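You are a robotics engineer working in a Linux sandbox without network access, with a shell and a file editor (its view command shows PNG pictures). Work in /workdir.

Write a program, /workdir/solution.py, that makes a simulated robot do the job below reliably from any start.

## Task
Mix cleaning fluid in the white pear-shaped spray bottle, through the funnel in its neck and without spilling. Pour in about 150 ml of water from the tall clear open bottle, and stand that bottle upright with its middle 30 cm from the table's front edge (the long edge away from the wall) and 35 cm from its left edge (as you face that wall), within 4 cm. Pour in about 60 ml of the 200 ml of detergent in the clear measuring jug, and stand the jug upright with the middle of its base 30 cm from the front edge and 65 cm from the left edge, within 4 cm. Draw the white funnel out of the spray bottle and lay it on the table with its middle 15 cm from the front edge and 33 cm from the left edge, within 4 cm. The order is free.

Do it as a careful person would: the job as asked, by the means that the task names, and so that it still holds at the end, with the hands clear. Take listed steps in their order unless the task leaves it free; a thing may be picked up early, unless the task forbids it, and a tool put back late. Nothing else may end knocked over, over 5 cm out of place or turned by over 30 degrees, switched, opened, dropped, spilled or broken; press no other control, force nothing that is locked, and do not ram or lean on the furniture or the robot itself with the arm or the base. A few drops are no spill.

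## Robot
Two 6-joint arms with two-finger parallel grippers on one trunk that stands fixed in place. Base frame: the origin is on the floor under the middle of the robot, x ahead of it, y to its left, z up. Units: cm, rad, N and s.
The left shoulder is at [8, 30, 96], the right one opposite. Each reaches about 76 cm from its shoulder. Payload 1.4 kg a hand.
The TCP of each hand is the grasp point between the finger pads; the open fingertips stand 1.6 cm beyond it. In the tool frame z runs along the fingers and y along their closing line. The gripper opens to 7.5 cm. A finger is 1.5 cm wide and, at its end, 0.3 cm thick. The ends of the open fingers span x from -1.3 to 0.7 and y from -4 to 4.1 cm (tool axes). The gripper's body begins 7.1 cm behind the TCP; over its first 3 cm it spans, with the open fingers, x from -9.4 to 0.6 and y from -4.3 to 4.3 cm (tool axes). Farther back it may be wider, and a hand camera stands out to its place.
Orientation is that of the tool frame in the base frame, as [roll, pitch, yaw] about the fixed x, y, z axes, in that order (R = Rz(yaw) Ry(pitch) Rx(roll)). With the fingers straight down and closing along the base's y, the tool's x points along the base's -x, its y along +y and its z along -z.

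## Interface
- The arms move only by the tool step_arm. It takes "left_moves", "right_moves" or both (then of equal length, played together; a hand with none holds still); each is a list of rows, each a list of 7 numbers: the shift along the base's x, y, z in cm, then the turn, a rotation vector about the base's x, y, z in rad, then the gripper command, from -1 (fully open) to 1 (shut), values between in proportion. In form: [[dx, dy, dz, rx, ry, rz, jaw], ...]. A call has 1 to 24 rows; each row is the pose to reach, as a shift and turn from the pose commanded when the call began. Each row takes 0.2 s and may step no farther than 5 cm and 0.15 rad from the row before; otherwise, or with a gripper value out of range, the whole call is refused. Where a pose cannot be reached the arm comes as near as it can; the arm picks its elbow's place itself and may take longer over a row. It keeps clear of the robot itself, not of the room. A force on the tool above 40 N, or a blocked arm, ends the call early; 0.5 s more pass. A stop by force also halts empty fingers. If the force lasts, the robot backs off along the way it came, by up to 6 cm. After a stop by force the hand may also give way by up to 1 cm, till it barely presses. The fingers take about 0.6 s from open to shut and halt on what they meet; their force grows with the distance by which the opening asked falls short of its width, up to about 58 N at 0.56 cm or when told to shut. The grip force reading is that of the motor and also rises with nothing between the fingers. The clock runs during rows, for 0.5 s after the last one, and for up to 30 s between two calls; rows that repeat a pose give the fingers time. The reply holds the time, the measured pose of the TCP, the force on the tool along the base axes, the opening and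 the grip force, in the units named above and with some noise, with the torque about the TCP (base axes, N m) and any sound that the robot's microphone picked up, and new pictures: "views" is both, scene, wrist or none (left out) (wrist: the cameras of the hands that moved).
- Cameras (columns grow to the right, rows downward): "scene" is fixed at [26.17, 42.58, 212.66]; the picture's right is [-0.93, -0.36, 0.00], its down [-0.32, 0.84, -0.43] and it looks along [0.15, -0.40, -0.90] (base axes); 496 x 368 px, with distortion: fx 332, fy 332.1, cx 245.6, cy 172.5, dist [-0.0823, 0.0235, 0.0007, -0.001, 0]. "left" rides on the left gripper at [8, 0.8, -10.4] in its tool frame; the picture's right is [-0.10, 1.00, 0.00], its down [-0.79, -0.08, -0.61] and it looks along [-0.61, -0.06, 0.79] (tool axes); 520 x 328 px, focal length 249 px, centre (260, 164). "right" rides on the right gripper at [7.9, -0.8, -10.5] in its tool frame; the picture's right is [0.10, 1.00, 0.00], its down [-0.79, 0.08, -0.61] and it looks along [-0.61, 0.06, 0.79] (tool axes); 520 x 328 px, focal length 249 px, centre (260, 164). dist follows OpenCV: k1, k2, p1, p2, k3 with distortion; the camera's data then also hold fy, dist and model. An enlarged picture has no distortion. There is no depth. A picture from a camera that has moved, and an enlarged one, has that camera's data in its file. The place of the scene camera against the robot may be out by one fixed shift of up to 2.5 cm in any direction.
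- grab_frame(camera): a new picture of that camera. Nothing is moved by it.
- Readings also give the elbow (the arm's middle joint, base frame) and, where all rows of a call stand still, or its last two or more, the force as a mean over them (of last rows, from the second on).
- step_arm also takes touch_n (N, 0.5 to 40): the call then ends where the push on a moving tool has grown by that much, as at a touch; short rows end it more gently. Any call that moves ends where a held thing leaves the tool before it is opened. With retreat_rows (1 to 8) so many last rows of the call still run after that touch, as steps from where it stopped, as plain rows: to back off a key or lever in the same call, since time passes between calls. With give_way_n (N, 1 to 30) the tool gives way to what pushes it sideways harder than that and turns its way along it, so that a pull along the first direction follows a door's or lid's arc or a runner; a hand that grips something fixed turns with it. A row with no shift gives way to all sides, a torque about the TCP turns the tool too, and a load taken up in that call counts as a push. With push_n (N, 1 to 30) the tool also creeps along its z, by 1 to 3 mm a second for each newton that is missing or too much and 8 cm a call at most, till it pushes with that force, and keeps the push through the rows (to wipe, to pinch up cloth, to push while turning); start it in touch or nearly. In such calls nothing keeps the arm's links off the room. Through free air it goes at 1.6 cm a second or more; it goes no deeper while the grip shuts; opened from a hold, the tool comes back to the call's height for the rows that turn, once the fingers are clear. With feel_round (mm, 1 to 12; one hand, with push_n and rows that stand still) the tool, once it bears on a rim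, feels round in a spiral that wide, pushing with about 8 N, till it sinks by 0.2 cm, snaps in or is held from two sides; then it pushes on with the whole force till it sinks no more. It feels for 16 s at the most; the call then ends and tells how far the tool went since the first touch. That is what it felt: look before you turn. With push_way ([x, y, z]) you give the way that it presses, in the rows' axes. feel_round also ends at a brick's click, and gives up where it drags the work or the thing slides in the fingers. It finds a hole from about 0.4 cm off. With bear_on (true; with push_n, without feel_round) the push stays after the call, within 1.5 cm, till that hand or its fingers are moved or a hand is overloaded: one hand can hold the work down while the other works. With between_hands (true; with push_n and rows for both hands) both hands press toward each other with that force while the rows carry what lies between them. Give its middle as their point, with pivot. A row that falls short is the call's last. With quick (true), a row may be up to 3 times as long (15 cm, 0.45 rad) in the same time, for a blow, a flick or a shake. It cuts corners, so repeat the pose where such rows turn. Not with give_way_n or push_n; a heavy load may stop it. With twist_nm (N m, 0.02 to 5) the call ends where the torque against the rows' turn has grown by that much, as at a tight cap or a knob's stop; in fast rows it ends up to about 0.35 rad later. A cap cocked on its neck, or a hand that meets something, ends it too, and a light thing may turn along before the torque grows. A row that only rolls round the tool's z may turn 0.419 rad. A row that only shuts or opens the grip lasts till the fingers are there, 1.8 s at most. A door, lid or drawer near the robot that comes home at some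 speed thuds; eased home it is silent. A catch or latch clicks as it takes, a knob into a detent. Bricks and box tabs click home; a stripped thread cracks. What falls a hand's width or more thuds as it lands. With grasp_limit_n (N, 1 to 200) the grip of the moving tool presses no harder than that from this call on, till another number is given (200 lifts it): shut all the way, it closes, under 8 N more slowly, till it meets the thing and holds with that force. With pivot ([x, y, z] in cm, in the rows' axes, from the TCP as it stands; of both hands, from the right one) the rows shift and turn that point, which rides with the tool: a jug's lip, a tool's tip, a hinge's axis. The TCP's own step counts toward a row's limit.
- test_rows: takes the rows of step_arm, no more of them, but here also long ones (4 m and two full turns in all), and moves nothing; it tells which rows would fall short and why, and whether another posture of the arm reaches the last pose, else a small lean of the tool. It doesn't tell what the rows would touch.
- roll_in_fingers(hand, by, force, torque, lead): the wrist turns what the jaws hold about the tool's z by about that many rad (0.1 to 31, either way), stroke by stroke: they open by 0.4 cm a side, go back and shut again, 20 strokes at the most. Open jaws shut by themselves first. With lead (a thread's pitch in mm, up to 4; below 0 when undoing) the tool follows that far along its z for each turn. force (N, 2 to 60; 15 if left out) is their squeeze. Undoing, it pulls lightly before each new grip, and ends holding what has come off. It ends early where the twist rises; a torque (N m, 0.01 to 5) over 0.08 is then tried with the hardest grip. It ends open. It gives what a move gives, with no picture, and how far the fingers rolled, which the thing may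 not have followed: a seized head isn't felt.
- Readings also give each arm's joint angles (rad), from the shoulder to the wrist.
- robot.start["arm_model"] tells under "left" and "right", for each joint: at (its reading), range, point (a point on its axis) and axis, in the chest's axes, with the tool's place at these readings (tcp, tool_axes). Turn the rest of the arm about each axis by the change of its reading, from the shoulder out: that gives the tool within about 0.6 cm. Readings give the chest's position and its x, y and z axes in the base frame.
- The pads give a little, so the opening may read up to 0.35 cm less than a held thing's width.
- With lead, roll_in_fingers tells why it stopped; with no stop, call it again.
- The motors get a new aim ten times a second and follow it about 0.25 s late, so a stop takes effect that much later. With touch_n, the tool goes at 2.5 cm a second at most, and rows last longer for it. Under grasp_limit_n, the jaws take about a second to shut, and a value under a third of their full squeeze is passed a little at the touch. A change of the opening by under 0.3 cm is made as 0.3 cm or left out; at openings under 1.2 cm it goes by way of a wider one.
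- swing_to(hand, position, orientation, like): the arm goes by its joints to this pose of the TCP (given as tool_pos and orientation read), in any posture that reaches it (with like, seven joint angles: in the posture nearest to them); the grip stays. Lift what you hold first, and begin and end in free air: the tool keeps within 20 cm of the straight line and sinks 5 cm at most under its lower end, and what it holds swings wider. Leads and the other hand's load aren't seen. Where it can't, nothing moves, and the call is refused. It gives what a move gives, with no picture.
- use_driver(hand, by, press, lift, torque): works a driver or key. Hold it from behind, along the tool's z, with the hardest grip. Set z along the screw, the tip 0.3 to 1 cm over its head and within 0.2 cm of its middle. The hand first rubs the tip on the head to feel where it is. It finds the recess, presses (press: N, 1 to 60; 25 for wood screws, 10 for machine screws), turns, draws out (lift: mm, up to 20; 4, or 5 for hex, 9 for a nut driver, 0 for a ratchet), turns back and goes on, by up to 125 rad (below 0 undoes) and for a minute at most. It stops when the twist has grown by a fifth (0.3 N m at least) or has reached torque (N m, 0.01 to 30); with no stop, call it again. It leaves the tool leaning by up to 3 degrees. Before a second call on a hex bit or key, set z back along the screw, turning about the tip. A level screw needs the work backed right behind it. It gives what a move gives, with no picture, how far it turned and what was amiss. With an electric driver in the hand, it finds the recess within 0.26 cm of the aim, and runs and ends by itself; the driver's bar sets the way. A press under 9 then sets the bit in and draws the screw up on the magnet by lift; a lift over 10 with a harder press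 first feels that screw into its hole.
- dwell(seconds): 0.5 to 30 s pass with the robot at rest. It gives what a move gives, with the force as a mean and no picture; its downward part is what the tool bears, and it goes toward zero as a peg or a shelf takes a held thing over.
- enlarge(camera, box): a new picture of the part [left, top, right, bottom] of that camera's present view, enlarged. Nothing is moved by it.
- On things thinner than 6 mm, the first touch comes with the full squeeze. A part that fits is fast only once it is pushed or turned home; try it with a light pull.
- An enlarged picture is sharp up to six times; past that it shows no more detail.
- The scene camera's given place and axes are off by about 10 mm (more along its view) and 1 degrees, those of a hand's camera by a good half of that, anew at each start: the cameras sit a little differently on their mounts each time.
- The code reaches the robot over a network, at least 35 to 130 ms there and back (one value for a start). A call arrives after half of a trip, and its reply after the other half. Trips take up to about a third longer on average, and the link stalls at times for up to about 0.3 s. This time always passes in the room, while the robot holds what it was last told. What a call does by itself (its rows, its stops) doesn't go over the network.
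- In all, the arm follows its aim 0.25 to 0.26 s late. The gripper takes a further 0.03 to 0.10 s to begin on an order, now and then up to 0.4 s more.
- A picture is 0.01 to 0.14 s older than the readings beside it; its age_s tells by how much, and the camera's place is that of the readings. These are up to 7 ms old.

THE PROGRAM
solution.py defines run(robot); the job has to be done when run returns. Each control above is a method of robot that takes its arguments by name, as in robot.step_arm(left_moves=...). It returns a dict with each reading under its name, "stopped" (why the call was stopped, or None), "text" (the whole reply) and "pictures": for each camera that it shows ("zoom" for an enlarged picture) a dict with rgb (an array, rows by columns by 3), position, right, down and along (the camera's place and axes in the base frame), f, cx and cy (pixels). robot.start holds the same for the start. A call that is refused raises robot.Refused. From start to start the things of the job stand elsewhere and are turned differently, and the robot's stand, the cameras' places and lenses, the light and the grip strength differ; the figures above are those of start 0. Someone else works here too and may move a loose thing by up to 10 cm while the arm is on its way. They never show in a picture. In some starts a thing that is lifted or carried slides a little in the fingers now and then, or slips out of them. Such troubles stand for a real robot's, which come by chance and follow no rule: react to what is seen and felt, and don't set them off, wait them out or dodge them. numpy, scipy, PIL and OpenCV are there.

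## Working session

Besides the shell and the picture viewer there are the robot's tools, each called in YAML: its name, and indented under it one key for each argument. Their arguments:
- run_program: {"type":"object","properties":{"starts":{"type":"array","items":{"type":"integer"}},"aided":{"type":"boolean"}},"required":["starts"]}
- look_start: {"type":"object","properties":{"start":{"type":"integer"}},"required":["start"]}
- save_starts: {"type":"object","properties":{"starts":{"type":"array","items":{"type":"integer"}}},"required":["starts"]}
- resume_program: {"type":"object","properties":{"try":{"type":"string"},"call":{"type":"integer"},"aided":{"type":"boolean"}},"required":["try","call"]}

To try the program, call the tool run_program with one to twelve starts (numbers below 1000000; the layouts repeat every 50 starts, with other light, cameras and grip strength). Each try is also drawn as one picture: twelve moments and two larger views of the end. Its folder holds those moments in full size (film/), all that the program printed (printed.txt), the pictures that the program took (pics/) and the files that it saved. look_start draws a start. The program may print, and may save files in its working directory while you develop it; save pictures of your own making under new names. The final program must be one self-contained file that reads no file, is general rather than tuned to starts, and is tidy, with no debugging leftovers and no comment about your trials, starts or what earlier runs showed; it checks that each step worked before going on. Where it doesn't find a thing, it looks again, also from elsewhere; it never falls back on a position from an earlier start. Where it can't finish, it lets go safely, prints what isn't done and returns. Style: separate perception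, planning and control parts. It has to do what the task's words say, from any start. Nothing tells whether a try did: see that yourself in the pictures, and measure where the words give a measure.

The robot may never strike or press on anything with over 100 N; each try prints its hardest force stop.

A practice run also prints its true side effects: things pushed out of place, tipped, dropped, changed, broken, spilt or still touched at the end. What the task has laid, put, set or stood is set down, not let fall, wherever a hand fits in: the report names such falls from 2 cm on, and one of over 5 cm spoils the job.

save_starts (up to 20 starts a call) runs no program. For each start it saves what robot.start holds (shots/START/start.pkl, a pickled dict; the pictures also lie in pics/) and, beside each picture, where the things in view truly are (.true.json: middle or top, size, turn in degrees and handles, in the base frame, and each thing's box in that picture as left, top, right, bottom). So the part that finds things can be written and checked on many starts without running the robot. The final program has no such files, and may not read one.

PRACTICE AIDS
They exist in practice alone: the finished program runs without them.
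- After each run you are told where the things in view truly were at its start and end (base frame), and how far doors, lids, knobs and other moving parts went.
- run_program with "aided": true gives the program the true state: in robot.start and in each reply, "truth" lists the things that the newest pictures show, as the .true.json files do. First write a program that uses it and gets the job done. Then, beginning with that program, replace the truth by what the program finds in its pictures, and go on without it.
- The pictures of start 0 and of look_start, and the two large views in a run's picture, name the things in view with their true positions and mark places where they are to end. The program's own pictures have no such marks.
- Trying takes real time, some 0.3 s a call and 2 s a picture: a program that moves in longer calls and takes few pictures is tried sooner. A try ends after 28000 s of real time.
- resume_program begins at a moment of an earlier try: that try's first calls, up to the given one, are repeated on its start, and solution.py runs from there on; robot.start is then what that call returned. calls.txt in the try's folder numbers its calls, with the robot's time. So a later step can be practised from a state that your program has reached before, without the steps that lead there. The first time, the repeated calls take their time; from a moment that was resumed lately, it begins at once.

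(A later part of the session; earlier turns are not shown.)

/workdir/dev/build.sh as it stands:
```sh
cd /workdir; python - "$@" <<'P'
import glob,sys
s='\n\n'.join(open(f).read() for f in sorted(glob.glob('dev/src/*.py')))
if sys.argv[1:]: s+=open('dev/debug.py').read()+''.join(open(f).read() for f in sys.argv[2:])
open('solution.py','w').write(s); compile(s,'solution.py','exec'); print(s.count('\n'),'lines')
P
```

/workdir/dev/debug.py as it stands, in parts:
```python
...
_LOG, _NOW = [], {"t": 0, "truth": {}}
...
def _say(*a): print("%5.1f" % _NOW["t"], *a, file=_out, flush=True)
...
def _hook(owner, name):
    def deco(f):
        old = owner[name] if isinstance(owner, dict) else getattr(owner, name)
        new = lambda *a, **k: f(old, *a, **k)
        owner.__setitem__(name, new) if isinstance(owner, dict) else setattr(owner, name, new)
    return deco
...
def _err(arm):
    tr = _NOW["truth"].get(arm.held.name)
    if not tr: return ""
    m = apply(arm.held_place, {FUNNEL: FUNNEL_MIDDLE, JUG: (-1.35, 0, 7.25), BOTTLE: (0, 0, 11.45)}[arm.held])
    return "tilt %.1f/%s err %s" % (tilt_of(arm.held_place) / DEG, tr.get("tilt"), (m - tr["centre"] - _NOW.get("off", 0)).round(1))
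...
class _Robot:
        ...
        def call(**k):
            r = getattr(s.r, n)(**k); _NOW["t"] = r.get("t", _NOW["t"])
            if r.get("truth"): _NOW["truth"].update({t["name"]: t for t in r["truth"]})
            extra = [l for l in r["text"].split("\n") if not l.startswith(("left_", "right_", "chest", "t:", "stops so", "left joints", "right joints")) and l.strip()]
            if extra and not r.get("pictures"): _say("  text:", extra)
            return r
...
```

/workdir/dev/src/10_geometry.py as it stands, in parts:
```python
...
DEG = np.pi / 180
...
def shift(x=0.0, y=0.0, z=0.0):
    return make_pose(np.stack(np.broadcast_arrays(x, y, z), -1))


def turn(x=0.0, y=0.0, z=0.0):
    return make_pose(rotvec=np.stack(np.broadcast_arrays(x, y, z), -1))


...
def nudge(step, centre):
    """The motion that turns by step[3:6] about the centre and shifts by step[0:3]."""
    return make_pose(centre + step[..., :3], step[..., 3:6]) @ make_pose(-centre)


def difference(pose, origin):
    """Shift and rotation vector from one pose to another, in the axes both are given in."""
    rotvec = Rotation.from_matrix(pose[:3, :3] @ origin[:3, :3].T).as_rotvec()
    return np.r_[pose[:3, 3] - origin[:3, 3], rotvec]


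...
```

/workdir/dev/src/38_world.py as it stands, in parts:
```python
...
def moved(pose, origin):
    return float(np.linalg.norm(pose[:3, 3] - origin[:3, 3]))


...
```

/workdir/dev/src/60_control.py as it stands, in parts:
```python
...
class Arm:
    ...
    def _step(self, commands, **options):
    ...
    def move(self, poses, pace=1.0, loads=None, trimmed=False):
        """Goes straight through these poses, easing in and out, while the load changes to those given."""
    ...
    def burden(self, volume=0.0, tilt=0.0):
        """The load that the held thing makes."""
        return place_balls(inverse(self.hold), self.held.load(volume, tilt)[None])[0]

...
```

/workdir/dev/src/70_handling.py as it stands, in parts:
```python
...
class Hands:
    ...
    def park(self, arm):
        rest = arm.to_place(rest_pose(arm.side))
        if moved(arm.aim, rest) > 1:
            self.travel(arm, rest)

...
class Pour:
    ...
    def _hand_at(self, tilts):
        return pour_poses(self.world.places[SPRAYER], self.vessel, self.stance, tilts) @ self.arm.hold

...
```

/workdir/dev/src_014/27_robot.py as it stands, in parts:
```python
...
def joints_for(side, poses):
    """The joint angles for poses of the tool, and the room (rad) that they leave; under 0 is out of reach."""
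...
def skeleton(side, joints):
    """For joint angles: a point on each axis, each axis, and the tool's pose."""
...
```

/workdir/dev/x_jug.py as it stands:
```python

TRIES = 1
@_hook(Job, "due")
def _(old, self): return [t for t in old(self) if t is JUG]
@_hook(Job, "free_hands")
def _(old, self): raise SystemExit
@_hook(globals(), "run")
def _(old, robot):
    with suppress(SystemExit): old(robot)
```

```bash
cd /workdir/runs; ls -d 02[2-5]*; for d in 022* 023* 024*; do echo == $d; grep -E "LG|STAY|TROUBLE" $d/debug.txt | cut -c1-200 | head -50; done
```

```text
022_start13
023_start13
024_start13
025_start13
025_start4
== 022_start13
== 023_start13
221.0 STAY lead [-0.2 -0.5  6.7] [  8.2 -10.   -0.4] joints [0.728, 0.316, 0.0, 0.997, 0.372, 1.417, 0.775] cmd [0.73 0.3  0.95 0.21 0.15 0.77] [-0.1, -1.0, -1.5] [0.13, 0.1, -0.05] trim [ 0. -0.  0.]
221.8 TROUBLE the right arm stopped: stopped in row 14 (right hand): the arm was blocked; the commanded pose is now the measured one
== 024_start13
219.7 LG 10 5.0 7.4 [0.6 3.4 3.4 6.6 0.2 2.6] model 4.1 z 117.0
222.5 LG stopped 8.1 13.2 [ 0.7  4.8  5.  13.6  0.6  4.1] model 4.4 z 117.3
223.8 LG stopped 8.1 13.2 [ 0.6  4.8  5.1 13.5  0.8  4.1] model 4.4 z 117.3
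225.1 LG stopped 8.2 13.3 [ 0.7  4.8  5.  13.6  0.6  4.1] model 4.4 z 117.3
226.4 STAY lead [ 0.3 -0.6  8.1] [ 9.1 -9.6 -0.5] joints [0.937, 0.326, 0.0, 1.232, 0.269, 1.721, 0.403] cmd [ 0.93  0.28  1.18  0.13 -0.16  0.36] [0.8, -0.2, -1.6] [0.27, 0.13, -0.01] trim [0. 0. 0.]
227.2 LG stayed 4.0 6.9 [-0.   2.4  2.   7.7  1.1  2.3] model 4.1 z 117.4
227.2 TROUBLE the right arm stopped: stopped in row 8 (right hand): the arm was blocked; the commanded pose is now the measured one
231.7 LG 30 5.1 7.9 [ 0.5  3.4  3.1  7.4 -0.4  1.2] model 4.5 z 123.9
234.2 LG stopped 7.2 13.2 [ 0.7  3.5  3.3 16.1 -0.5  1.7] model 4.6 z 124.7
235.6 LG stopped 7.2 13.3 [ 0.7  3.7  3.1 16.3 -0.5  1.6] model 4.6 z 124.6
236.9 LG stopped 7.2 13.3 [ 0.7  3.6  3.2 16.2 -0.5  1.6] model 4.6 z 124.6
238.2 STAY lead [-0.2 -0.7  7.2] [  8.8 -10.    0. ] joints [0.796, 0.314, 0.0, 1.059, 0.36, 1.513, 0.663] cmd [0.79 0.28 1.03 0.2  0.06 0.65] [-1.3, -0.8, -1.7] [0.16, 0.16, -0.02] trim [0. 0. 0.] [0
239.0 LG stayed 4.2 7.5 [0.1 2.6 1.8 8.7 0.3 0.9] model 4.3 z 124.7
239.0 TROUBLE the right arm stopped: stopped in row 7 (right hand): the arm was blocked; the commanded pose is now the measured one
242.6 LG 45 4.0 7.0 [ 0.2  1.7  2.6  7.9 -0.3  0.1] model 4.6 z 130.2
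244.5 LG 52 4.7 8.3 [ 0.4  3.   1.2 10.4 -0.9 -0.6] model 4.6 z 130.6
246.3 LG 58 4.8 8.2 [ 0.1  3.6  1.1  9.7 -0.4 -0.5] model 4.5 z 131.3
248.5 LG stopped 6.9 12.3 [ 0.4  4.6  1.9 15.5 -0.2 -1.5] model 4.5 z 129.7
249.8 LG stopped 6.9 12.3 [ 0.4  4.6  2.  15.4 -0.2 -1.5] model 4.5 z 129.7
251.1 LG stopped 6.9 12.3 [ 0.4  4.6  2.  15.4 -0.2 -1.5] model 4.5 z 129.7
252.4 STAY lead [-1.5 -1.2  6.7] [ 7.4 -9.8 -0. ] joints [0.581, 0.311, 0.0, 1.054, 0.215, 1.241, 1.07] cmd [0.58 0.27 1.03 0.06 0.33 1.08] [-1.0, -0.7, -2.7] [-0.04, 0.05, -0.04] trim [0. 0. 0.] [0. 
253.2 LG stayed 4.2 7.3 [-0.1  2.5  2.2  8.1  0.3 -0.3] model 4.4 z 129.8
253.2 TROUBLE the right arm stopped: stopped in row 5 (right hand): the arm was blocked; the commanded pose is now the measured one
255.5 LG stopped 7.0 12.3 [-0.2  4.6  3.  13.8  1.3  0.2] model 4.5 z 129.0
256.8 LG stopped 7.0 12.3 [-0.2  4.6  3.1 13.7  1.4  0.2] model 4.5 z 129.0
258.1 LG stopped 7.1 12.3 [-0.2  4.6  3.1 13.7  1.4  0.2] model 4.5 z 129.0
259.4 STAY lead [-1.4 -1.1  6.8] [  7.  -10.2  -0.6] joints [0.606, 0.314, 0.0, 1.049, 0.237, 1.26, 1.007] cmd [0.61 0.27 1.02 0.1  0.3  1.01] [-2.4, -2.0, -3.3] [0.01, 0.02, 0.0] trim [0. 0. 0.] [0. 
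260.3 LG stayed 4.2 7.3 [-0.1  2.5  2.1  8.2  0.1 -0.5] model 4.4 z 129.2
260.3 TROUBLE the right arm stopped: stopped in row 5 (right hand): the arm was blocked; the commanded pose is now the measured one
263.8 LG stopped 6.9 13.0 [-0.3  3.   3.8 15.4  0.5  1.8] model 4.6 z 127.3
265.1 LG stopped 6.9 13.0 [-0.4  3.   3.9 15.3  0.5  1.8] model 4.6 z 127.2
266.4 LG stopped 7.0 13.0 [-0.4  3.   4.1 15.2  0.5  1.8] model 4.6 z 127.2
267.8 STAY lead [-0.7 -0.6  6.9] [  7.8 -10.4  -0. ] joints [0.721, 0.321, 0.0, 0.995, 0.37, 1.417, 0.785] cmd [0.73 0.29 0.96 0.22 0.15 0.77] [0.4, -0.2, -1.1] [0.17, 0.07, 0.03] trim [0. 0. 0.] [0. 
268.6 LG stayed 4.3 7.7 [-0.1  2.6  1.7  9.   0.1  0.3] model 4.4 z 127.3
268.6 TROUBLE the right arm stopped: stopped in row 12 (right hand): the arm was blocked; the commanded pose is now the measured one
275.9 LG stopped 7.6 13.9 [-0.6  5.2  1.9 16.9  2.   3.7] model 4.5 z 121.4
277.3 LG stopped 7.6 13.9 [-0.5  5.3  1.8 17.   1.8  3.7] model 4.5 z 121.3
278.6 LG stopped 7.7 13.9 [-0.5  5.2  1.8 17.   1.8  3.7] model 4.5 z 121.3
279.9 STAY lead [-0.3 -0.5  7.6] [  8.9 -10.7  -0.5] joints [0.848, 0.321, 0.0, 1.124, 0.339, 1.588, 0.555] cmd [ 0.85  0.27  1.1   0.17 -0.04  0.52] [-0.8, 1.0, -1.5] [0.2, 0.14, -0.03] trim [0. 0. 0
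280.7 LG stayed 4.1 7.3 [-0.1  2.5  2.   8.1  0.4  1.4] model 4.2 z 121.4
280.7 TROUBLE the right arm stopped: stopped in row 14 (right hand): the arm was blocked; the commanded pose is now the measured one
294.3 LG (0, 3, 0) 3.2 5.2 [-0.2  0.8  3.4  5.2  2.1  3.8] model 3.8 z 118.4
297.4 LG stopped 7.4 11.9 [-0.4  5.5  1.8 15.1  1.9  7.5] model 4.1 z 117.5
298.7 LG stopped 7.4 11.9 [-0.4  5.5  1.9 15.   1.9  7.5] model 4.1 z 117.5
300.0 LG stopped 7.4 11.9 [-0.4  5.5  2.  14.9  1.9  7.5] model 4.1 z 117.5
301.3 STAY lead [-0.1 -0.9  7.4] [ 7.8 -9.  -0.8] joints [1.056, 0.344, 0.0, 1.3, 0.066, 1.951, 0.07] cmd [ 1.06  0.29  1.28 -0.08 -0.4  -0.01] [0.4, 0.8, -2.1] [0.31, 0.19, 0.01] trim [0. 0. 0.] [0. 
302.2 LG stayed 3.8 6.0 [0.  2.4 1.9 6.8 0.7 3.4] model 4.0 z 117.6
302.2 TROUBLE the right arm stopped: stopped in row 10 (right hand): the arm was blocked; the commanded pose is now the measured one
306.3 LG stopped 7.8 12.2 [-0.1  5.4  2.3 15.3 -0.3  7.5] model 4.3 z 120.4
307.6 LG stopped 7.8 12.2 [-0.1  5.4  2.4 15.2 -0.3  7.5] model 4.3 z 120.4
```

```bash
cd /workdir/dev; cat > x_block2.py <<'E'

def _lg(arm, tag):
    d = difference(arm.sent, arm.reading)
    _say("LG", tag, "%.1f %.1f" % (np.linalg.norm(d[:3]), np.linalg.norm(d[3:]) / DEG), (100 * (joints_for(arm.side, arm.reading)[0] - joints_for(arm.side, arm.sent)[0])).round(1), "model %.1f" % moved(arm.sent, arm.goal))
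def _still(arm, tag, n=10, **k):
    _lg(arm, tag)
    try: arm._step(np.array([arm.sent] * n), **k); _say("   OK")
    except Trouble: pass
def _true(arm):
    arm.link.call("grab_frame", camera="scene"); b = arm.bias; arm.bias = np.zeros(6); _say("   TRUE", _err(arm), _NOW.get("off")); arm.bias = b
@_hook(Pour, "_pour_dose")
def _(old, self):
    arm = self.arm
    self.hands.park(self.watcher)
    base = shift(-1, -3, 6) @ arm.aim
    with suppress(Trouble): arm.move(base @ turn(z=25 * DEG), 0.3)
    _true(arm)
    _still(arm, "plain"); _still(arm, "plain1", 1); _still(arm, "quick", quick=True); _still(arm, "touch", touch_n=40); _still(arm, "twist", twist_nm=5)
    _still(arm, "pivot", pivot=[0, 0, -16]); _still(arm, "limit", grasp_limit_n=199)
    for dx, dy, p, yaw in ((0, -5, 0, 0), (0, -10, 0, 0), (0, -15, 0, 0), (0, -20, 0, 0), (0, -25, 0, 0), (0, -25, 0, 15), (0, -25, 15, 15), (0, -25, 15, 30)):
        with suppress(Trouble): arm.move(nudge(np.r_[dx, dy, 4, 0, 0, yaw * DEG], base[:3, 3]) @ base @ turn(y=p * DEG), 0.3)
        _still(arm, (dy, p, yaw)); _true(arm)
    with suppress(Trouble): arm.move(base @ turn(z=25 * DEG), 0.3)
    _still(arm, "giveway", give_way_n=30)
    raise SystemExit
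E
bash build.sh dev dev/x_jug.py dev/x_block2.py
```

```text
2202 lines
```

resume_program:
  try: "021_start13"
  call: 138
  aided: true

```text
start 13: the program ran to its end; ended at 298 s after 89 calls; force stops 0; side effects: jug is still touched; picture: runs/026_start13/film.png
truly, at the start (base frame, cm): water bottle middle [52.7, 8.6, 103.4], turned -132.0 degrees; spray bottle middle [55.0, -4.0, 100.2], turned -90.0 degrees; brown table top [74.5, -15.0, 92.0], turned -90.0 degrees; measuring jug middle [56.0, -26.4, 99.2], turned 98.0 degrees; funnel middle [55.0, -3.1, 109.4], turned -90.0 degrees; spray head middle [65.3, -42.0, 93.5], turned to -0.0 degrees (shut 0.0, open 360.0)
truly, at the end (base frame, cm): water bottle middle [64.5, 9.9, 103.4], turned -127.0 degrees; spray bottle middle [55.0, -4.0, 100.2], turned -90.0 degrees; brown table top [74.5, -15.0, 92.0], turned -90.0 degrees; measuring jug middle [45.9, 9.9, 111.9], turned 126.0 degrees; funnel middle [54.9, -3.1, 109.5], turned -84.0 degrees
truly, parts that move: spray head turns from 0 (shut) to 360 (open) degrees: -0 at the start, -0 to -0 on the way, -0 at the end; spray nozzle turns from 0 (shut) to 180 (open) degrees: 90 at the start, 90 to 90 on the way, 90 at the end; spray head trigger turns from 0 (shut) to 20 (open) degrees: -0 at the start, -0 to -0 on the way, -0 at the end; dip tube turns from 0 (shut) to 60 (open) degrees: -0 at the start, -0 to -0 on the way, 0 at the end; dip tube turns from 0 (shut) to 60 (open) degrees: -0 at the start, -0 to -0 on the way, -0 at the end; dip tube turns from 0 (shut) to 60 (open) degrees: 0 at the start, 0 to 0 on the way, 0 at the end; dip tube turns from 0 (shut) to 60 (open) degrees: -0.6 at the start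, -0.6 to -0.6 on the way, -0.6 at the end
```

```bash
cd /workdir/runs; grep -E "LG|OK|TRUE|TROUBLE|Error|stance" 026*/debug.txt | cut -c1-130 | head -70
```

```text
213.4 stance [-56.   6.] eye [ 14.  33. 119.]
226.1    TRUE tilt 25.8/20 err [-0.2 -1.4  2.1] [-0.9  2.1 -0. ]
226.1 LG plain 5.1 7.5 [0.6 3.6 3.8 6.2 0.7 2.1] model 3.9
228.8    OK
228.8 LG plain1 5.1 7.5 [0.6 3.6 3.6 6.4 0.6 2.2] model 3.9
229.7    OK
229.7 LG quick 5.0 7.4 [0.5 3.6 3.5 6.3 0.6 2.1] model 3.9
232.3    OK
232.3 LG touch 5.0 7.4 [0.5 3.6 3.4 6.3 0.6 2.1] model 3.9
234.9    OK
234.9 LG twist 4.9 7.4 [0.5 3.6 3.3 6.4 0.5 2.1] model 3.9
237.5    OK
237.5 LG pivot 4.9 7.3 [0.5 3.5 3.3 6.4 0.5 2.2] model 3.9
240.1    OK
240.1 LG limit 4.9 7.3 [0.4 3.6 3.2 6.4 0.8 2.2] model 3.9
242.8    OK
246.6 LG (-5, 0, 0) 4.5 7.0 [0.5 3.2 3.3 6.3 0.8 4.5] model 3.6
249.2    OK
249.2    TRUE tilt 7.3/3 err [-0.2 -1.9  1.9] [-0.9  2.1 -0. ]
251.6 LG (-10, 0, 0) 3.9 7.2 [0.9 3.3 0.9 8.5 0.1 4.5] model 3.6
254.2    OK
254.2    TRUE tilt 7.7/2 err [-0.2 -1.9  1.9] [-0.9  2.1 -0. ]
256.5 LG (-15, 0, 0) 3.9 7.5 [ 0.8  2.5  2.1  8.2 -0.1  3.8] model 3.7
259.1    OK
259.1    TRUE tilt 7.8/2 err [-0.1 -2.   2. ] [-0.9  2.1 -0. ]
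261.5 LG (-20, 0, 0) 3.6 7.5 [ 0.6  2.2  1.7  8.4 -0.1  3.8] model 3.7
264.1    OK
264.1    TRUE tilt 8.3/1 err [-0.1 -2.1  2.1] [-0.9  2.1 -0. ]
266.4 LG (-25, 0, 0) 3.4 7.9 [ 0.6  2.6  1.2  8.6 -0.8  3.8] model 3.7
269.1    OK
269.1    TRUE tilt 8.4/1 err [-0.  -2.1  2.1] [-0.9  2.1 -0. ]
271.8 LG (-25, 0, 15) 3.6 8.6 [ 1.   0.2  4.7  7.4 -2.3  4. ] model 3.5
274.4    OK
274.4    TRUE tilt 8.5/2 err [-0.1 -2.2  2.1] [-0.9  2.1 -0. ]
277.2 LG (-25, 15, 15) 2.9 7.2 [ 0.2 -0.1  4.6  6.  -0.2  3.4] model 2.9
279.8    OK
279.8    TRUE tilt 6.7/14 err [ 0.2 -1.9  1.8] [-0.9  2.1 -0. ]
282.6 LG (-25, 15, 30) 2.6 7.5 [ 0.6 -0.8  5.9  4.7 -2.6  4.2] model 2.5
285.3    OK
285.3    TRUE tilt 8.5/14 err [ 0.3 -2.3  1.7] [-0.9  2.1 -0. ]
293.1 LG giveway 3.8 6.8 [-0.2  0.5  3.9  7.9  1.7  2. ] model 3.9
295.8    OK
```

```bash
cd /workdir/runs; grep -h " lead " 0*/debug.txt | grep -v STAY | cut -c1-120 | head -20; grep -n "load" ../dev/src/25_things.py; head -c 600 024_start13/calls.txt; ls 024_start13
```

```text
204.7   lead 4.8 [ 0.7 -0.   4.8] [ 0.5 -7.6 -0.1] [ 0.29  0.08  1.99 -0.23 -0.19  0.15] trim [ 0. -0.  0.] [-0. -0.  0.
205.2   lead 4.8 [ 0.6 -0.1  4.7] [ 0.5 -7.4 -0.3] [ 0.29  0.08  2.   -0.25 -0.19  0.14] trim [0. 0. 0.] [ 0. -0.  0.]
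219.7   lead 5.0 [ 0.2 -0.5  5. ] [ 5.3 -5.2 -0.3] [ 1.    0.33  1.28  0.16 -0.27  0.24] trim [0. 0. 0.] [ 0. -0.  0.]
231.7   lead 5.1 [-0.4 -0.8  5. ] [ 5.5 -5.7 -0. ] [ 0.86  0.3   1.13  0.24 -0.04  0.53] trim [0. 0. 0.] [0. 0. 0.]
205.8   lead 4.8 [ 0.7 -0.   4.7] [ 0.5 -7.5 -0.1] [ 0.28  0.06  2.02 -0.26 -0.14  0.12] trim [ 0. -0.  0.] [-0. -0.  0.
226.1   lead 5.1 [ 0.1 -0.7  5.1] [ 5.5 -5.1 -0.5] [ 0.99  0.25  1.27  0.29 -0.3   0.51] trim [ 0. -0.  0.] [-0. -0.  0.
48:    def load(self, volume=0.0, tilt=0.0):
100:    def load(self, volume=0.0, tilt=0.0):
1 3.4 s step_arm
2 3.5 s grab_frame
3 7.9 s step_arm
4 8.0 s grab_frame
5 8.2 s enlarge
6 8.4 s enlarge
7 8.5 s enlarge
8 8.6 s enlarge
9 8.8 s enlarge
10 8.9 s enlarge
11 9.0 s enlarge
12 9.2 s enlarge
13 9.3 s enlarge
14 10.0 s enlarge
15 10.5 s enlarge
16 10.9 s enlarge
17 11.2 s enlarge
18 14.1 s step_arm
19 14.2 s enlarge
20 14.4 s enlarge
21 14.6 s enlarge
22 14.8 s grab_frame
23 17.0 s step_arm
24 17.8 s step_arm
25 17.9 s enlarge
26 18.1 s enlarge
27 18.3 s enlarge
28 18.5 s grab_frame
29 19.9 s step_arm
30 20.7 s step_arm
31 21.7 s step_arm
32 21.8 s enlarge
33 22.0 s enlarge
34 22.2 calls.txt
clutter.pkl
debug.txt
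film
film.png
fits.pkl
pics
printed.txt
solution.py
```

```bash
cd /workdir/dev; cat src/25_things.py | sed -n 1,167p
```

```text
def jug_rim(radius, height):
    """The jug's rim with its spout, which points along x."""
    angle = np.linspace(-np.pi, np.pi, 361)
    return curve((radius + spout_bulge(angle))[:, None] * heading(angle) + height * UP)


def spout_bulge(angle):
    """How far the jug's rim stands out at this angle from its spout."""
    return np.interp(np.abs(angle) / DEG, [0, 4, 8, 14, 20, 28, 36], [1.22, 1.14, 0.96, 0.61, 0.29, 0.07, 0])


def funnel_rim(height):
    """The funnel's rim with its tab, which points along x."""
    tab = np.r_[[[4.75, -1, 0]], [5.72, 0, 0] + 0.96 * heading(np.linspace(-1.8, 1.8, 20)), [[4.75, 1, 0]]]
    return joined(curve(4.87 * heading(np.linspace(0.25, 2 * np.pi - 0.25, 80)) + height * UP),
                  curve(tab + height * UP, 0.2))


def column(*levels):
    """Balls (x, y, z, radius) on the axis, from (height, radius) pairs."""
    return np.array([(0, 0, height, radius) for height, radius in levels], float)


def wreath(distance, height, radius, count):
    centres = distance * heading(np.arange(count) * 2 * np.pi / count) + height * UP
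    return np.c_[centres, np.full(count, radius)]


def place_balls(pose, balls):
    centres = apply(pose, balls[:, :3])
    return np.concatenate([centres, np.broadcast_to(balls[:, 3:], centres[..., :1].shape)], -1)


class Thing:
    """What is known of a thing beforehand: its outline, its weight, and balls that fill it, for keeping clear."""

    def __init__(self, name, height, weight, balls, outline, body=None, side_view=None, rests=(np.eye(4),)):
        self.name = name
        self.middle = height / 2 * UP
        self.weight = weight
        self.balls = balls
        self.outline = outline
        self.round = body is None
        self.body = body or outline             # the part of the outline that is the same all round
        self.side_view = side_view or outline   # the edges that show best from near by, against the wall
        self.rests = rests                      # the poses in which it may be found on the table

    def load(self, volume=0.0, tilt=0.0):
        """Its centre of gravity and its weight."""
        return np.r_[self.middle, self.weight]


class Vessel(Thing):
    """A thing that is poured from, over a lip on its +x side."""

    CELL = 0.25

    def __init__(self, *traits, bore, **views):
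        super().__init__(*traits, **views)
        self.bore = np.array(bore, float)       # (inner radius, height) from the floor up to the lip
        self.lip = np.insert(self.bore[-1], 1, 0)
        heights = np.arange(self.bore[0, 1] + self.CELL / 2, self.lip[2], self.CELL)
        cells = lattice(span(6, self.CELL), span(6, self.CELL), heights)
        shares = np.clip((self.radius_at(cells[:, 2]) - np.hypot(cells[:, 0], cells[:, 1])) / self.CELL + 0.5, 0, 1)
        self.cells, self.volumes = cells[shares > 0], shares[shares > 0] * self.CELL ** 3

    def radius_at(self, heights):
        return np.interp(heights, self.bore[:, 1], self.bore[:, 0])

    def waterlines(self, levels, up):
        """For each level, measured along up: the loop in which that surface meets the wall and the floor."""
        around, levels = heading(np.arange(0, 360, 4) * DEG), np.reshape(levels, (-1, 1))
        radii = self.bore[0, 0]
        for _ in range(3):
            heights = np.maximum((levels - radii * (around @ up)) / up[2], self.bore[0, 1])
            radii = self.radius_at(heights)
        points = radii[..., None] * around + heights[..., None] * UP
        slope = up * [1, 1, 0]
        return points - (points @ up - levels)[..., None] * slope / max(slope @ slope, 0.01)

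    def volume_under(self, level, up):
        """What the vessel holds up to this level; up is given in its own frame."""
        return float(self.volumes @ np.clip((level - self.cells @ up) / self.CELL + 0.5, 0, 1))

    def capacity(self, tilt):
        """What stays in at this tilt toward the lip."""
        up = turn(y=tilt)[2, :3]
        return self.volume_under(self.lip @ up, up)

    def tilt_keeping(self, volume):
        """The tilt toward the lip at which just this much stays in."""
        tilts = np.arange(100, 10, -2) * DEG
        return float(np.interp(volume, [self.capacity(tilt) for tilt in tilts], tilts))

    def filled(self, volume, up):
        """The cells that this much liquid fills, from the lowest to the highest."""
        order = np.argsort(self.cells @ up)
        return self.cells[order[:np.searchsorted(np.cumsum(self.volumes[order]), volume) + 1]]

    def load(self, volume=0.0, tilt=0.0):
        liquid = LIQUID_WEIGHT * volume
        centre = self.filled(volume, turn(y=tilt)[2, :3]).mean(0)
        return np.r_[(self.weight * self.middle + liquid * centre) / (self.weight + liquid), self.weight + liquid]


LIQUID_WEIGHT = 0.0099  # N / ml
TABLE_HEIGHT = 92.0
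LIFT = 3.5              # things are carried this high over the table
TABLE_DEPTH, TABLE_WIDTH, TABLE_THICKNESS = 81.3, 119.4, 1.6

FUNNEL_SEAT = 12.6      # height of the funnel's tip in the spray bottle
FUNNEL_HEIGHT = 9.7
FUNNEL_MIDDLE = (0.95, 0, FUNNEL_HEIGHT / 2)
FUNNEL_CONE = [(1.08, 3.95), (4.6, 8.55), (4.66, 9.55)]
FUNNEL_BALLS = np.r_[column((0.6, 0.7), (2, 0.8), (3.4, 1.1), (5.5, 2.0)), wreath(2.3, 7.3, 1.4, 8),
                     wreath(3.9, 8.8, 1.1, 16), [[5.8, 0, 9.3, 0.9]]]
FUNNEL_LYING = shift(-4.4, 0, 0.45) @ turn(y=65 * DEG)
FUNNEL_UPTURNED = shift(z=FUNNEL_HEIGHT) @ turn(x=np.pi)
FUNNEL_WALL = [(0, 0), (0.5, 0), (0.72, 3.2)] + FUNNEL_CONE
FUNNEL = Thing("funnel", FUNNEL_HEIGHT, 0.2, FUNNEL_BALLS, solid(FUNNEL_WALL, funnel_rim(FUNNEL_HEIGHT)),
               body=solid(FUNNEL_WALL, ring(4.87, FUNNEL_HEIGHT)),
               rests=[*turn(z=np.arange(0, 360, 15) * DEG) @ FUNNEL_LYING, FUNNEL_UPTURNED])

PEAR = [(0, 0), (4.22, 0), (4.89, 0.5), (5.25, 1.2), (5.4, 2.2), (5.32, 3.5), (4.68, 6), (3.57, 9), (2.35, 12),
        (1.76, 13.5), (1.33, 14.2), (1.33, 16.5)]
BARE_SPRAYER = Thing("spray bottle", 16.5, 0.5, column((3, 5.6), (7, 4.3), (10, 3.2), (12.8, 2.2), (15.3, 1.7)),
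                     solid(PEAR, ring(1.3, 16.5)))
SPRAYER_WALL = PEAR + [(radius, height + FUNNEL_SEAT) for radius, height in FUNNEL_CONE]
SPRAYER_TOP = FUNNEL_SEAT + FUNNEL_HEIGHT
SPRAYER = Thing("spray bottle with the funnel", SPRAYER_TOP, 0.7,
                np.r_[BARE_SPRAYER.balls, place_balls(shift(z=FUNNEL_SEAT), FUNNEL_BALLS)],
                solid(SPRAYER_WALL, funnel_rim(SPRAYER_TOP)), body=solid(SPRAYER_WALL, ring(4.87, SPRAYER_TOP)))

BOTTLE = Vessel("water bottle", 22.9, 0.6,
                np.r_[column(*((height, 3.05) for height in np.linspace(3, 18.4, 8))),
                      wreath(1.9, 1, 1.2, 6), wreath(1.3, 22.1, 1.0, 6)],
                joined(revolved([(0, 0), (2.42, 0), (2.75, 0.17), (2.87, 0.55), (2.87, 19.0), (2.17, 20.3),
                                 (2.12, 22.9), (0, 22.9)]), ring(2.11, 22.85)),
                bore=[(2.75, 1.5), (2.75, 19.0), (2.0, 20.3), (2.0, 22.9)])

JUG_WALL = [(0, 0), (4.75, 0), (5.05, 0.35), (5.95, 14.2)]
JUG_BORE = [(4.78, 0.45), (5.76, 14.4)]
JUG_HANDLE = bent_bar([(-6.2, 13.22), (-7.8, 13.33), (-8.5, 13.2), (-9.1, 12.8), (-9.5, 12.2), (-9.63, 11.5),
                       (-9.3, 3.4)], 1.05, 2.25)
JUG = Vessel("measuring jug", 14.5, 1.75,
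             np.r_[wreath(3.6, 1.6, 1.9, 10), wreath(3.4, 5, 2.3, 8), wreath(3.6, 9, 2.3, 8),
                   wreath(4.5, 13, 1.7, 14), [[6.2, 0, 13.7, 1.0], [-7.3, 0, 13.2, 1.2]],
                   [(-9.4, 0, height, 1.2) for height in np.linspace(3.8, 12.5, 6)]],
             solid(JUG_WALL, jug_rim(5.97, 14.47), JUG_HANDLE), body=solid(JUG_WALL, ring(5.97, 14.47)),
             side_view=solid(JUG_BORE, ring(*JUG_BORE[0]), jug_rim(5.82, 14.42), JUG_HANDLE), bore=JUG_BORE)


def table_outline(eye):
    """The table's silhouette. Its frame lies at the front left corner of the top; x points to the wall."""
    corners = np.array([(0, 0, 0), (0, -TABLE_WIDTH, 0), (TABLE_DEPTH, -TABLE_WIDTH, 0), (TABLE_DEPTH, 0, 0)])
    edges = []
    for start, end in zip(corners, np.roll(corners, -1, 0)):
        along = unit(end - start)
        drop = TABLE_THICKNESS * UP * (np.cross(along, UP) @ (eye - start) > 0)
        edges.append(curve([start + 5 * along - drop, end - 5 * along - drop], 1.0))
    return joined(*edges)(eye)


def standing(places):
    """The pose(s) of a thing upright on the table, from (x, y, yaw)."""
    x, y, yaw = np.moveaxis(np.asarray(places, float), -1, 0)
    return shift(x, y, TABLE_HEIGHT) @ turn(z=yaw)
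```

```bash
cd /workdir/dev; cat > x_block2.py <<'E'

def _lgs(arm):
    d = difference(arm.sent, arm.reading)
    return "%.2f %.2f %s" % (np.linalg.norm(d[:3]), np.linalg.norm(d[3:]) / DEG, (100 * (joints_for(arm.side, arm.reading)[0] - joints_for(arm.side, arm.sent)[0])).round(1))
def _jm(arm, dq, n=4, **k):
    q = joints_for(arm.side, arm.sent)[0]
    arm._step(skeleton(arm.side, q + np.linspace(0, 1, n + 1)[1:, None] * dq)[2], **k)
def _ramp(arm, base, tag, up, down, step=0.006, **k):
    hist = []
    try:
        arm.move(base, 0.3)
    except Trouble: pass
    try:
        _jm(arm, 0.06 * np.array(down))
        for i in range(int(0.085 / step)):
            _jm(arm, -step * np.array(up), 2 if step < 0.02 else 5, **k); hist.append(_lgs(arm))
        _say("LG", tag, "no stop", hist[-1])
    except Trouble: _say("LG", tag, "STOP after", len(hist), hist[-2:])
@_hook(Pour, "_pour_dose")
def _(old, self):
    arm = self.arm
    self.hands.park(self.watcher)
    with suppress(Trouble): arm.move(shift(-1, 0, 8) @ arm.aim, 0.3)
    base = shift(-2, 3, 4) @ self._hand_at(40 * DEG)
    with suppress(Trouble): arm.move(base, 0.3, arm.burden(210, 40 * DEG))
    A = [0, 1, 1, 1, 0, 0]
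    _ramp(arm, base, "all", A, A)
    _ramp(arm, base, "23", [0, 1, 1, 0, 0, 0], A)
    _ramp(arm, base, "3456", [0, 0, 1, 1, 1, 1], [0, 1, 1, 1, 1, 1])
    for k in ({}, dict(quick=True), dict(touch_n=40), dict(twist_nm=5), dict(give_way_n=30)):
        _ramp(arm, base, "big %s" % k, A, A, 0.08, **k)
    raise SystemExit
E
bash build.sh dev dev/x_jug.py dev/x_block2.py
```

```text
2209 lines
```

resume_program:
  try: "021_start13"
  call: 138
  aided: true

```text
start 13: the program ran to its end; ended at 295 s after 95 calls; force stops 0; side effects: jug is still touched; picture: runs/027_start13/film.png
truly, at the start (base frame, cm): water bottle middle [52.7, 8.6, 103.4], turned -132.0 degrees; spray bottle middle [55.0, -4.0, 100.2], turned -90.0 degrees; brown table top [74.5, -15.0, 92.0], turned -90.0 degrees; measuring jug middle [56.0, -26.4, 99.2], turned 98.0 degrees; funnel middle [55.0, -3.1, 109.4], turned -90.0 degrees; spray head middle [65.3, -42.0, 93.5], turned to -0.0 degrees (shut 0.0, open 360.0)
truly, at the end (base frame, cm): water bottle middle [64.5, 9.9, 103.4], turned -127.0 degrees; spray bottle middle [55.0, -4.0, 100.2], turned -90.0 degrees; brown table top [74.5, -15.0, 92.0], turned -90.0 degrees; measuring jug middle [46.2, 10.6, 110.9], turned 126.0 degrees; funnel middle [55.0, -3.1, 109.4], turned -90.0 degrees
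truly, parts that move: spray head turns from 0 (shut) to 360 (open) degrees: -0 at the start, -0 to -0 on the way, -0 at the end; spray nozzle turns from 0 (shut) to 180 (open) degrees: 90 at the start, 90 to 90 on the way, 90 at the end; spray head trigger turns from 0 (shut) to 20 (open) degrees: -0 at the start, -0 to -0 on the way, -0 at the end; dip tube turns from 0 (shut) to 60 (open) degrees: -0 at the start, -0 to -0 on the way, 0 at the end; dip tube turns from 0 (shut) to 60 (open) degrees: -0 at the start, -0 to -0 on the way, -0 at the end; dip tube turns from 0 (shut) to 60 (open) degrees: 0 at the start, 0 to 0 on the way, 0 at the end; dip tube turns from 0 (shut) to 60 (open) degrees: -0.6 at the start, -0.6 to -0.6 on the way, -0.6 at the end
```

```bash
cd /workdir/runs; grep -E "LG|OK|TRUE|TROUBLE|Error|stance" 027*/debug.txt | cut -c1-170 | head -70
```

```text
213.0 stance [-56.   6.] eye [ 14.  33. 119.]
237.1 TROUBLE the right arm stopped: stopped in row 2 (right hand): the arm was blocked; the commanded pose is now the measured one
237.1 LG all STOP after 2 ['4.07 7.29 [ 0.4  1.5  3.5  7.7 -0.1  1.1]', '4.33 7.69 [ 0.4  2.1  3.   8.3 -0.1  1.1]']
248.3 TROUBLE the right arm stopped: stopped in row 2 (right hand): the arm was blocked; the commanded pose is now the measured one
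248.3 LG 23 STOP after 4 ['4.43 7.47 [ 0.3  4.7 -1.1  9.3  0.   1. ]', '4.80 7.68 [0.2 4.2 1.3 7.9 0.1 1. ]']
252.7 TROUBLE the right arm stopped: stopped in row 12 (right hand): the arm was blocked; the commanded pose is now the measured one
261.9 TROUBLE the right arm stopped: stopped in row 2 (right hand): the arm was blocked; the commanded pose is now the measured one
261.9 LG 3456 STOP after 5 ['4.34 7.00 [0.1 3.2 2.9 6.  0.6 1.3]', '4.81 7.88 [0.4 4.9 0.3 8.5 0.4 1.2]']
266.8 TROUBLE the right arm stopped: stopped in row 15 (right hand): the arm was blocked; the commanded pose is now the measured one
270.1 LG big {} no stop 4.43 7.70 [ 0.1  2.9  1.7  8.7 -0.   1. ]
275.2 LG big {'quick': True} no stop 4.27 7.52 [ 0.3  5.  -3.  11.2  0.1  0.9]
282.7 LG big {'touch_n': 40} no stop 4.92 8.02 [-0.1  3.9  1.1  8.9  0.5  1.2]
286.9 LG big {'twist_nm': 5} no stop 5.44 8.73 [ 0.1  5.7 -1.2 10.7  0.4  0.9]
291.2 LG big {'give_way_n': 30} no stop 5.64 8.89 [0.  1.8 7.  6.7 0.2 1.1]
```

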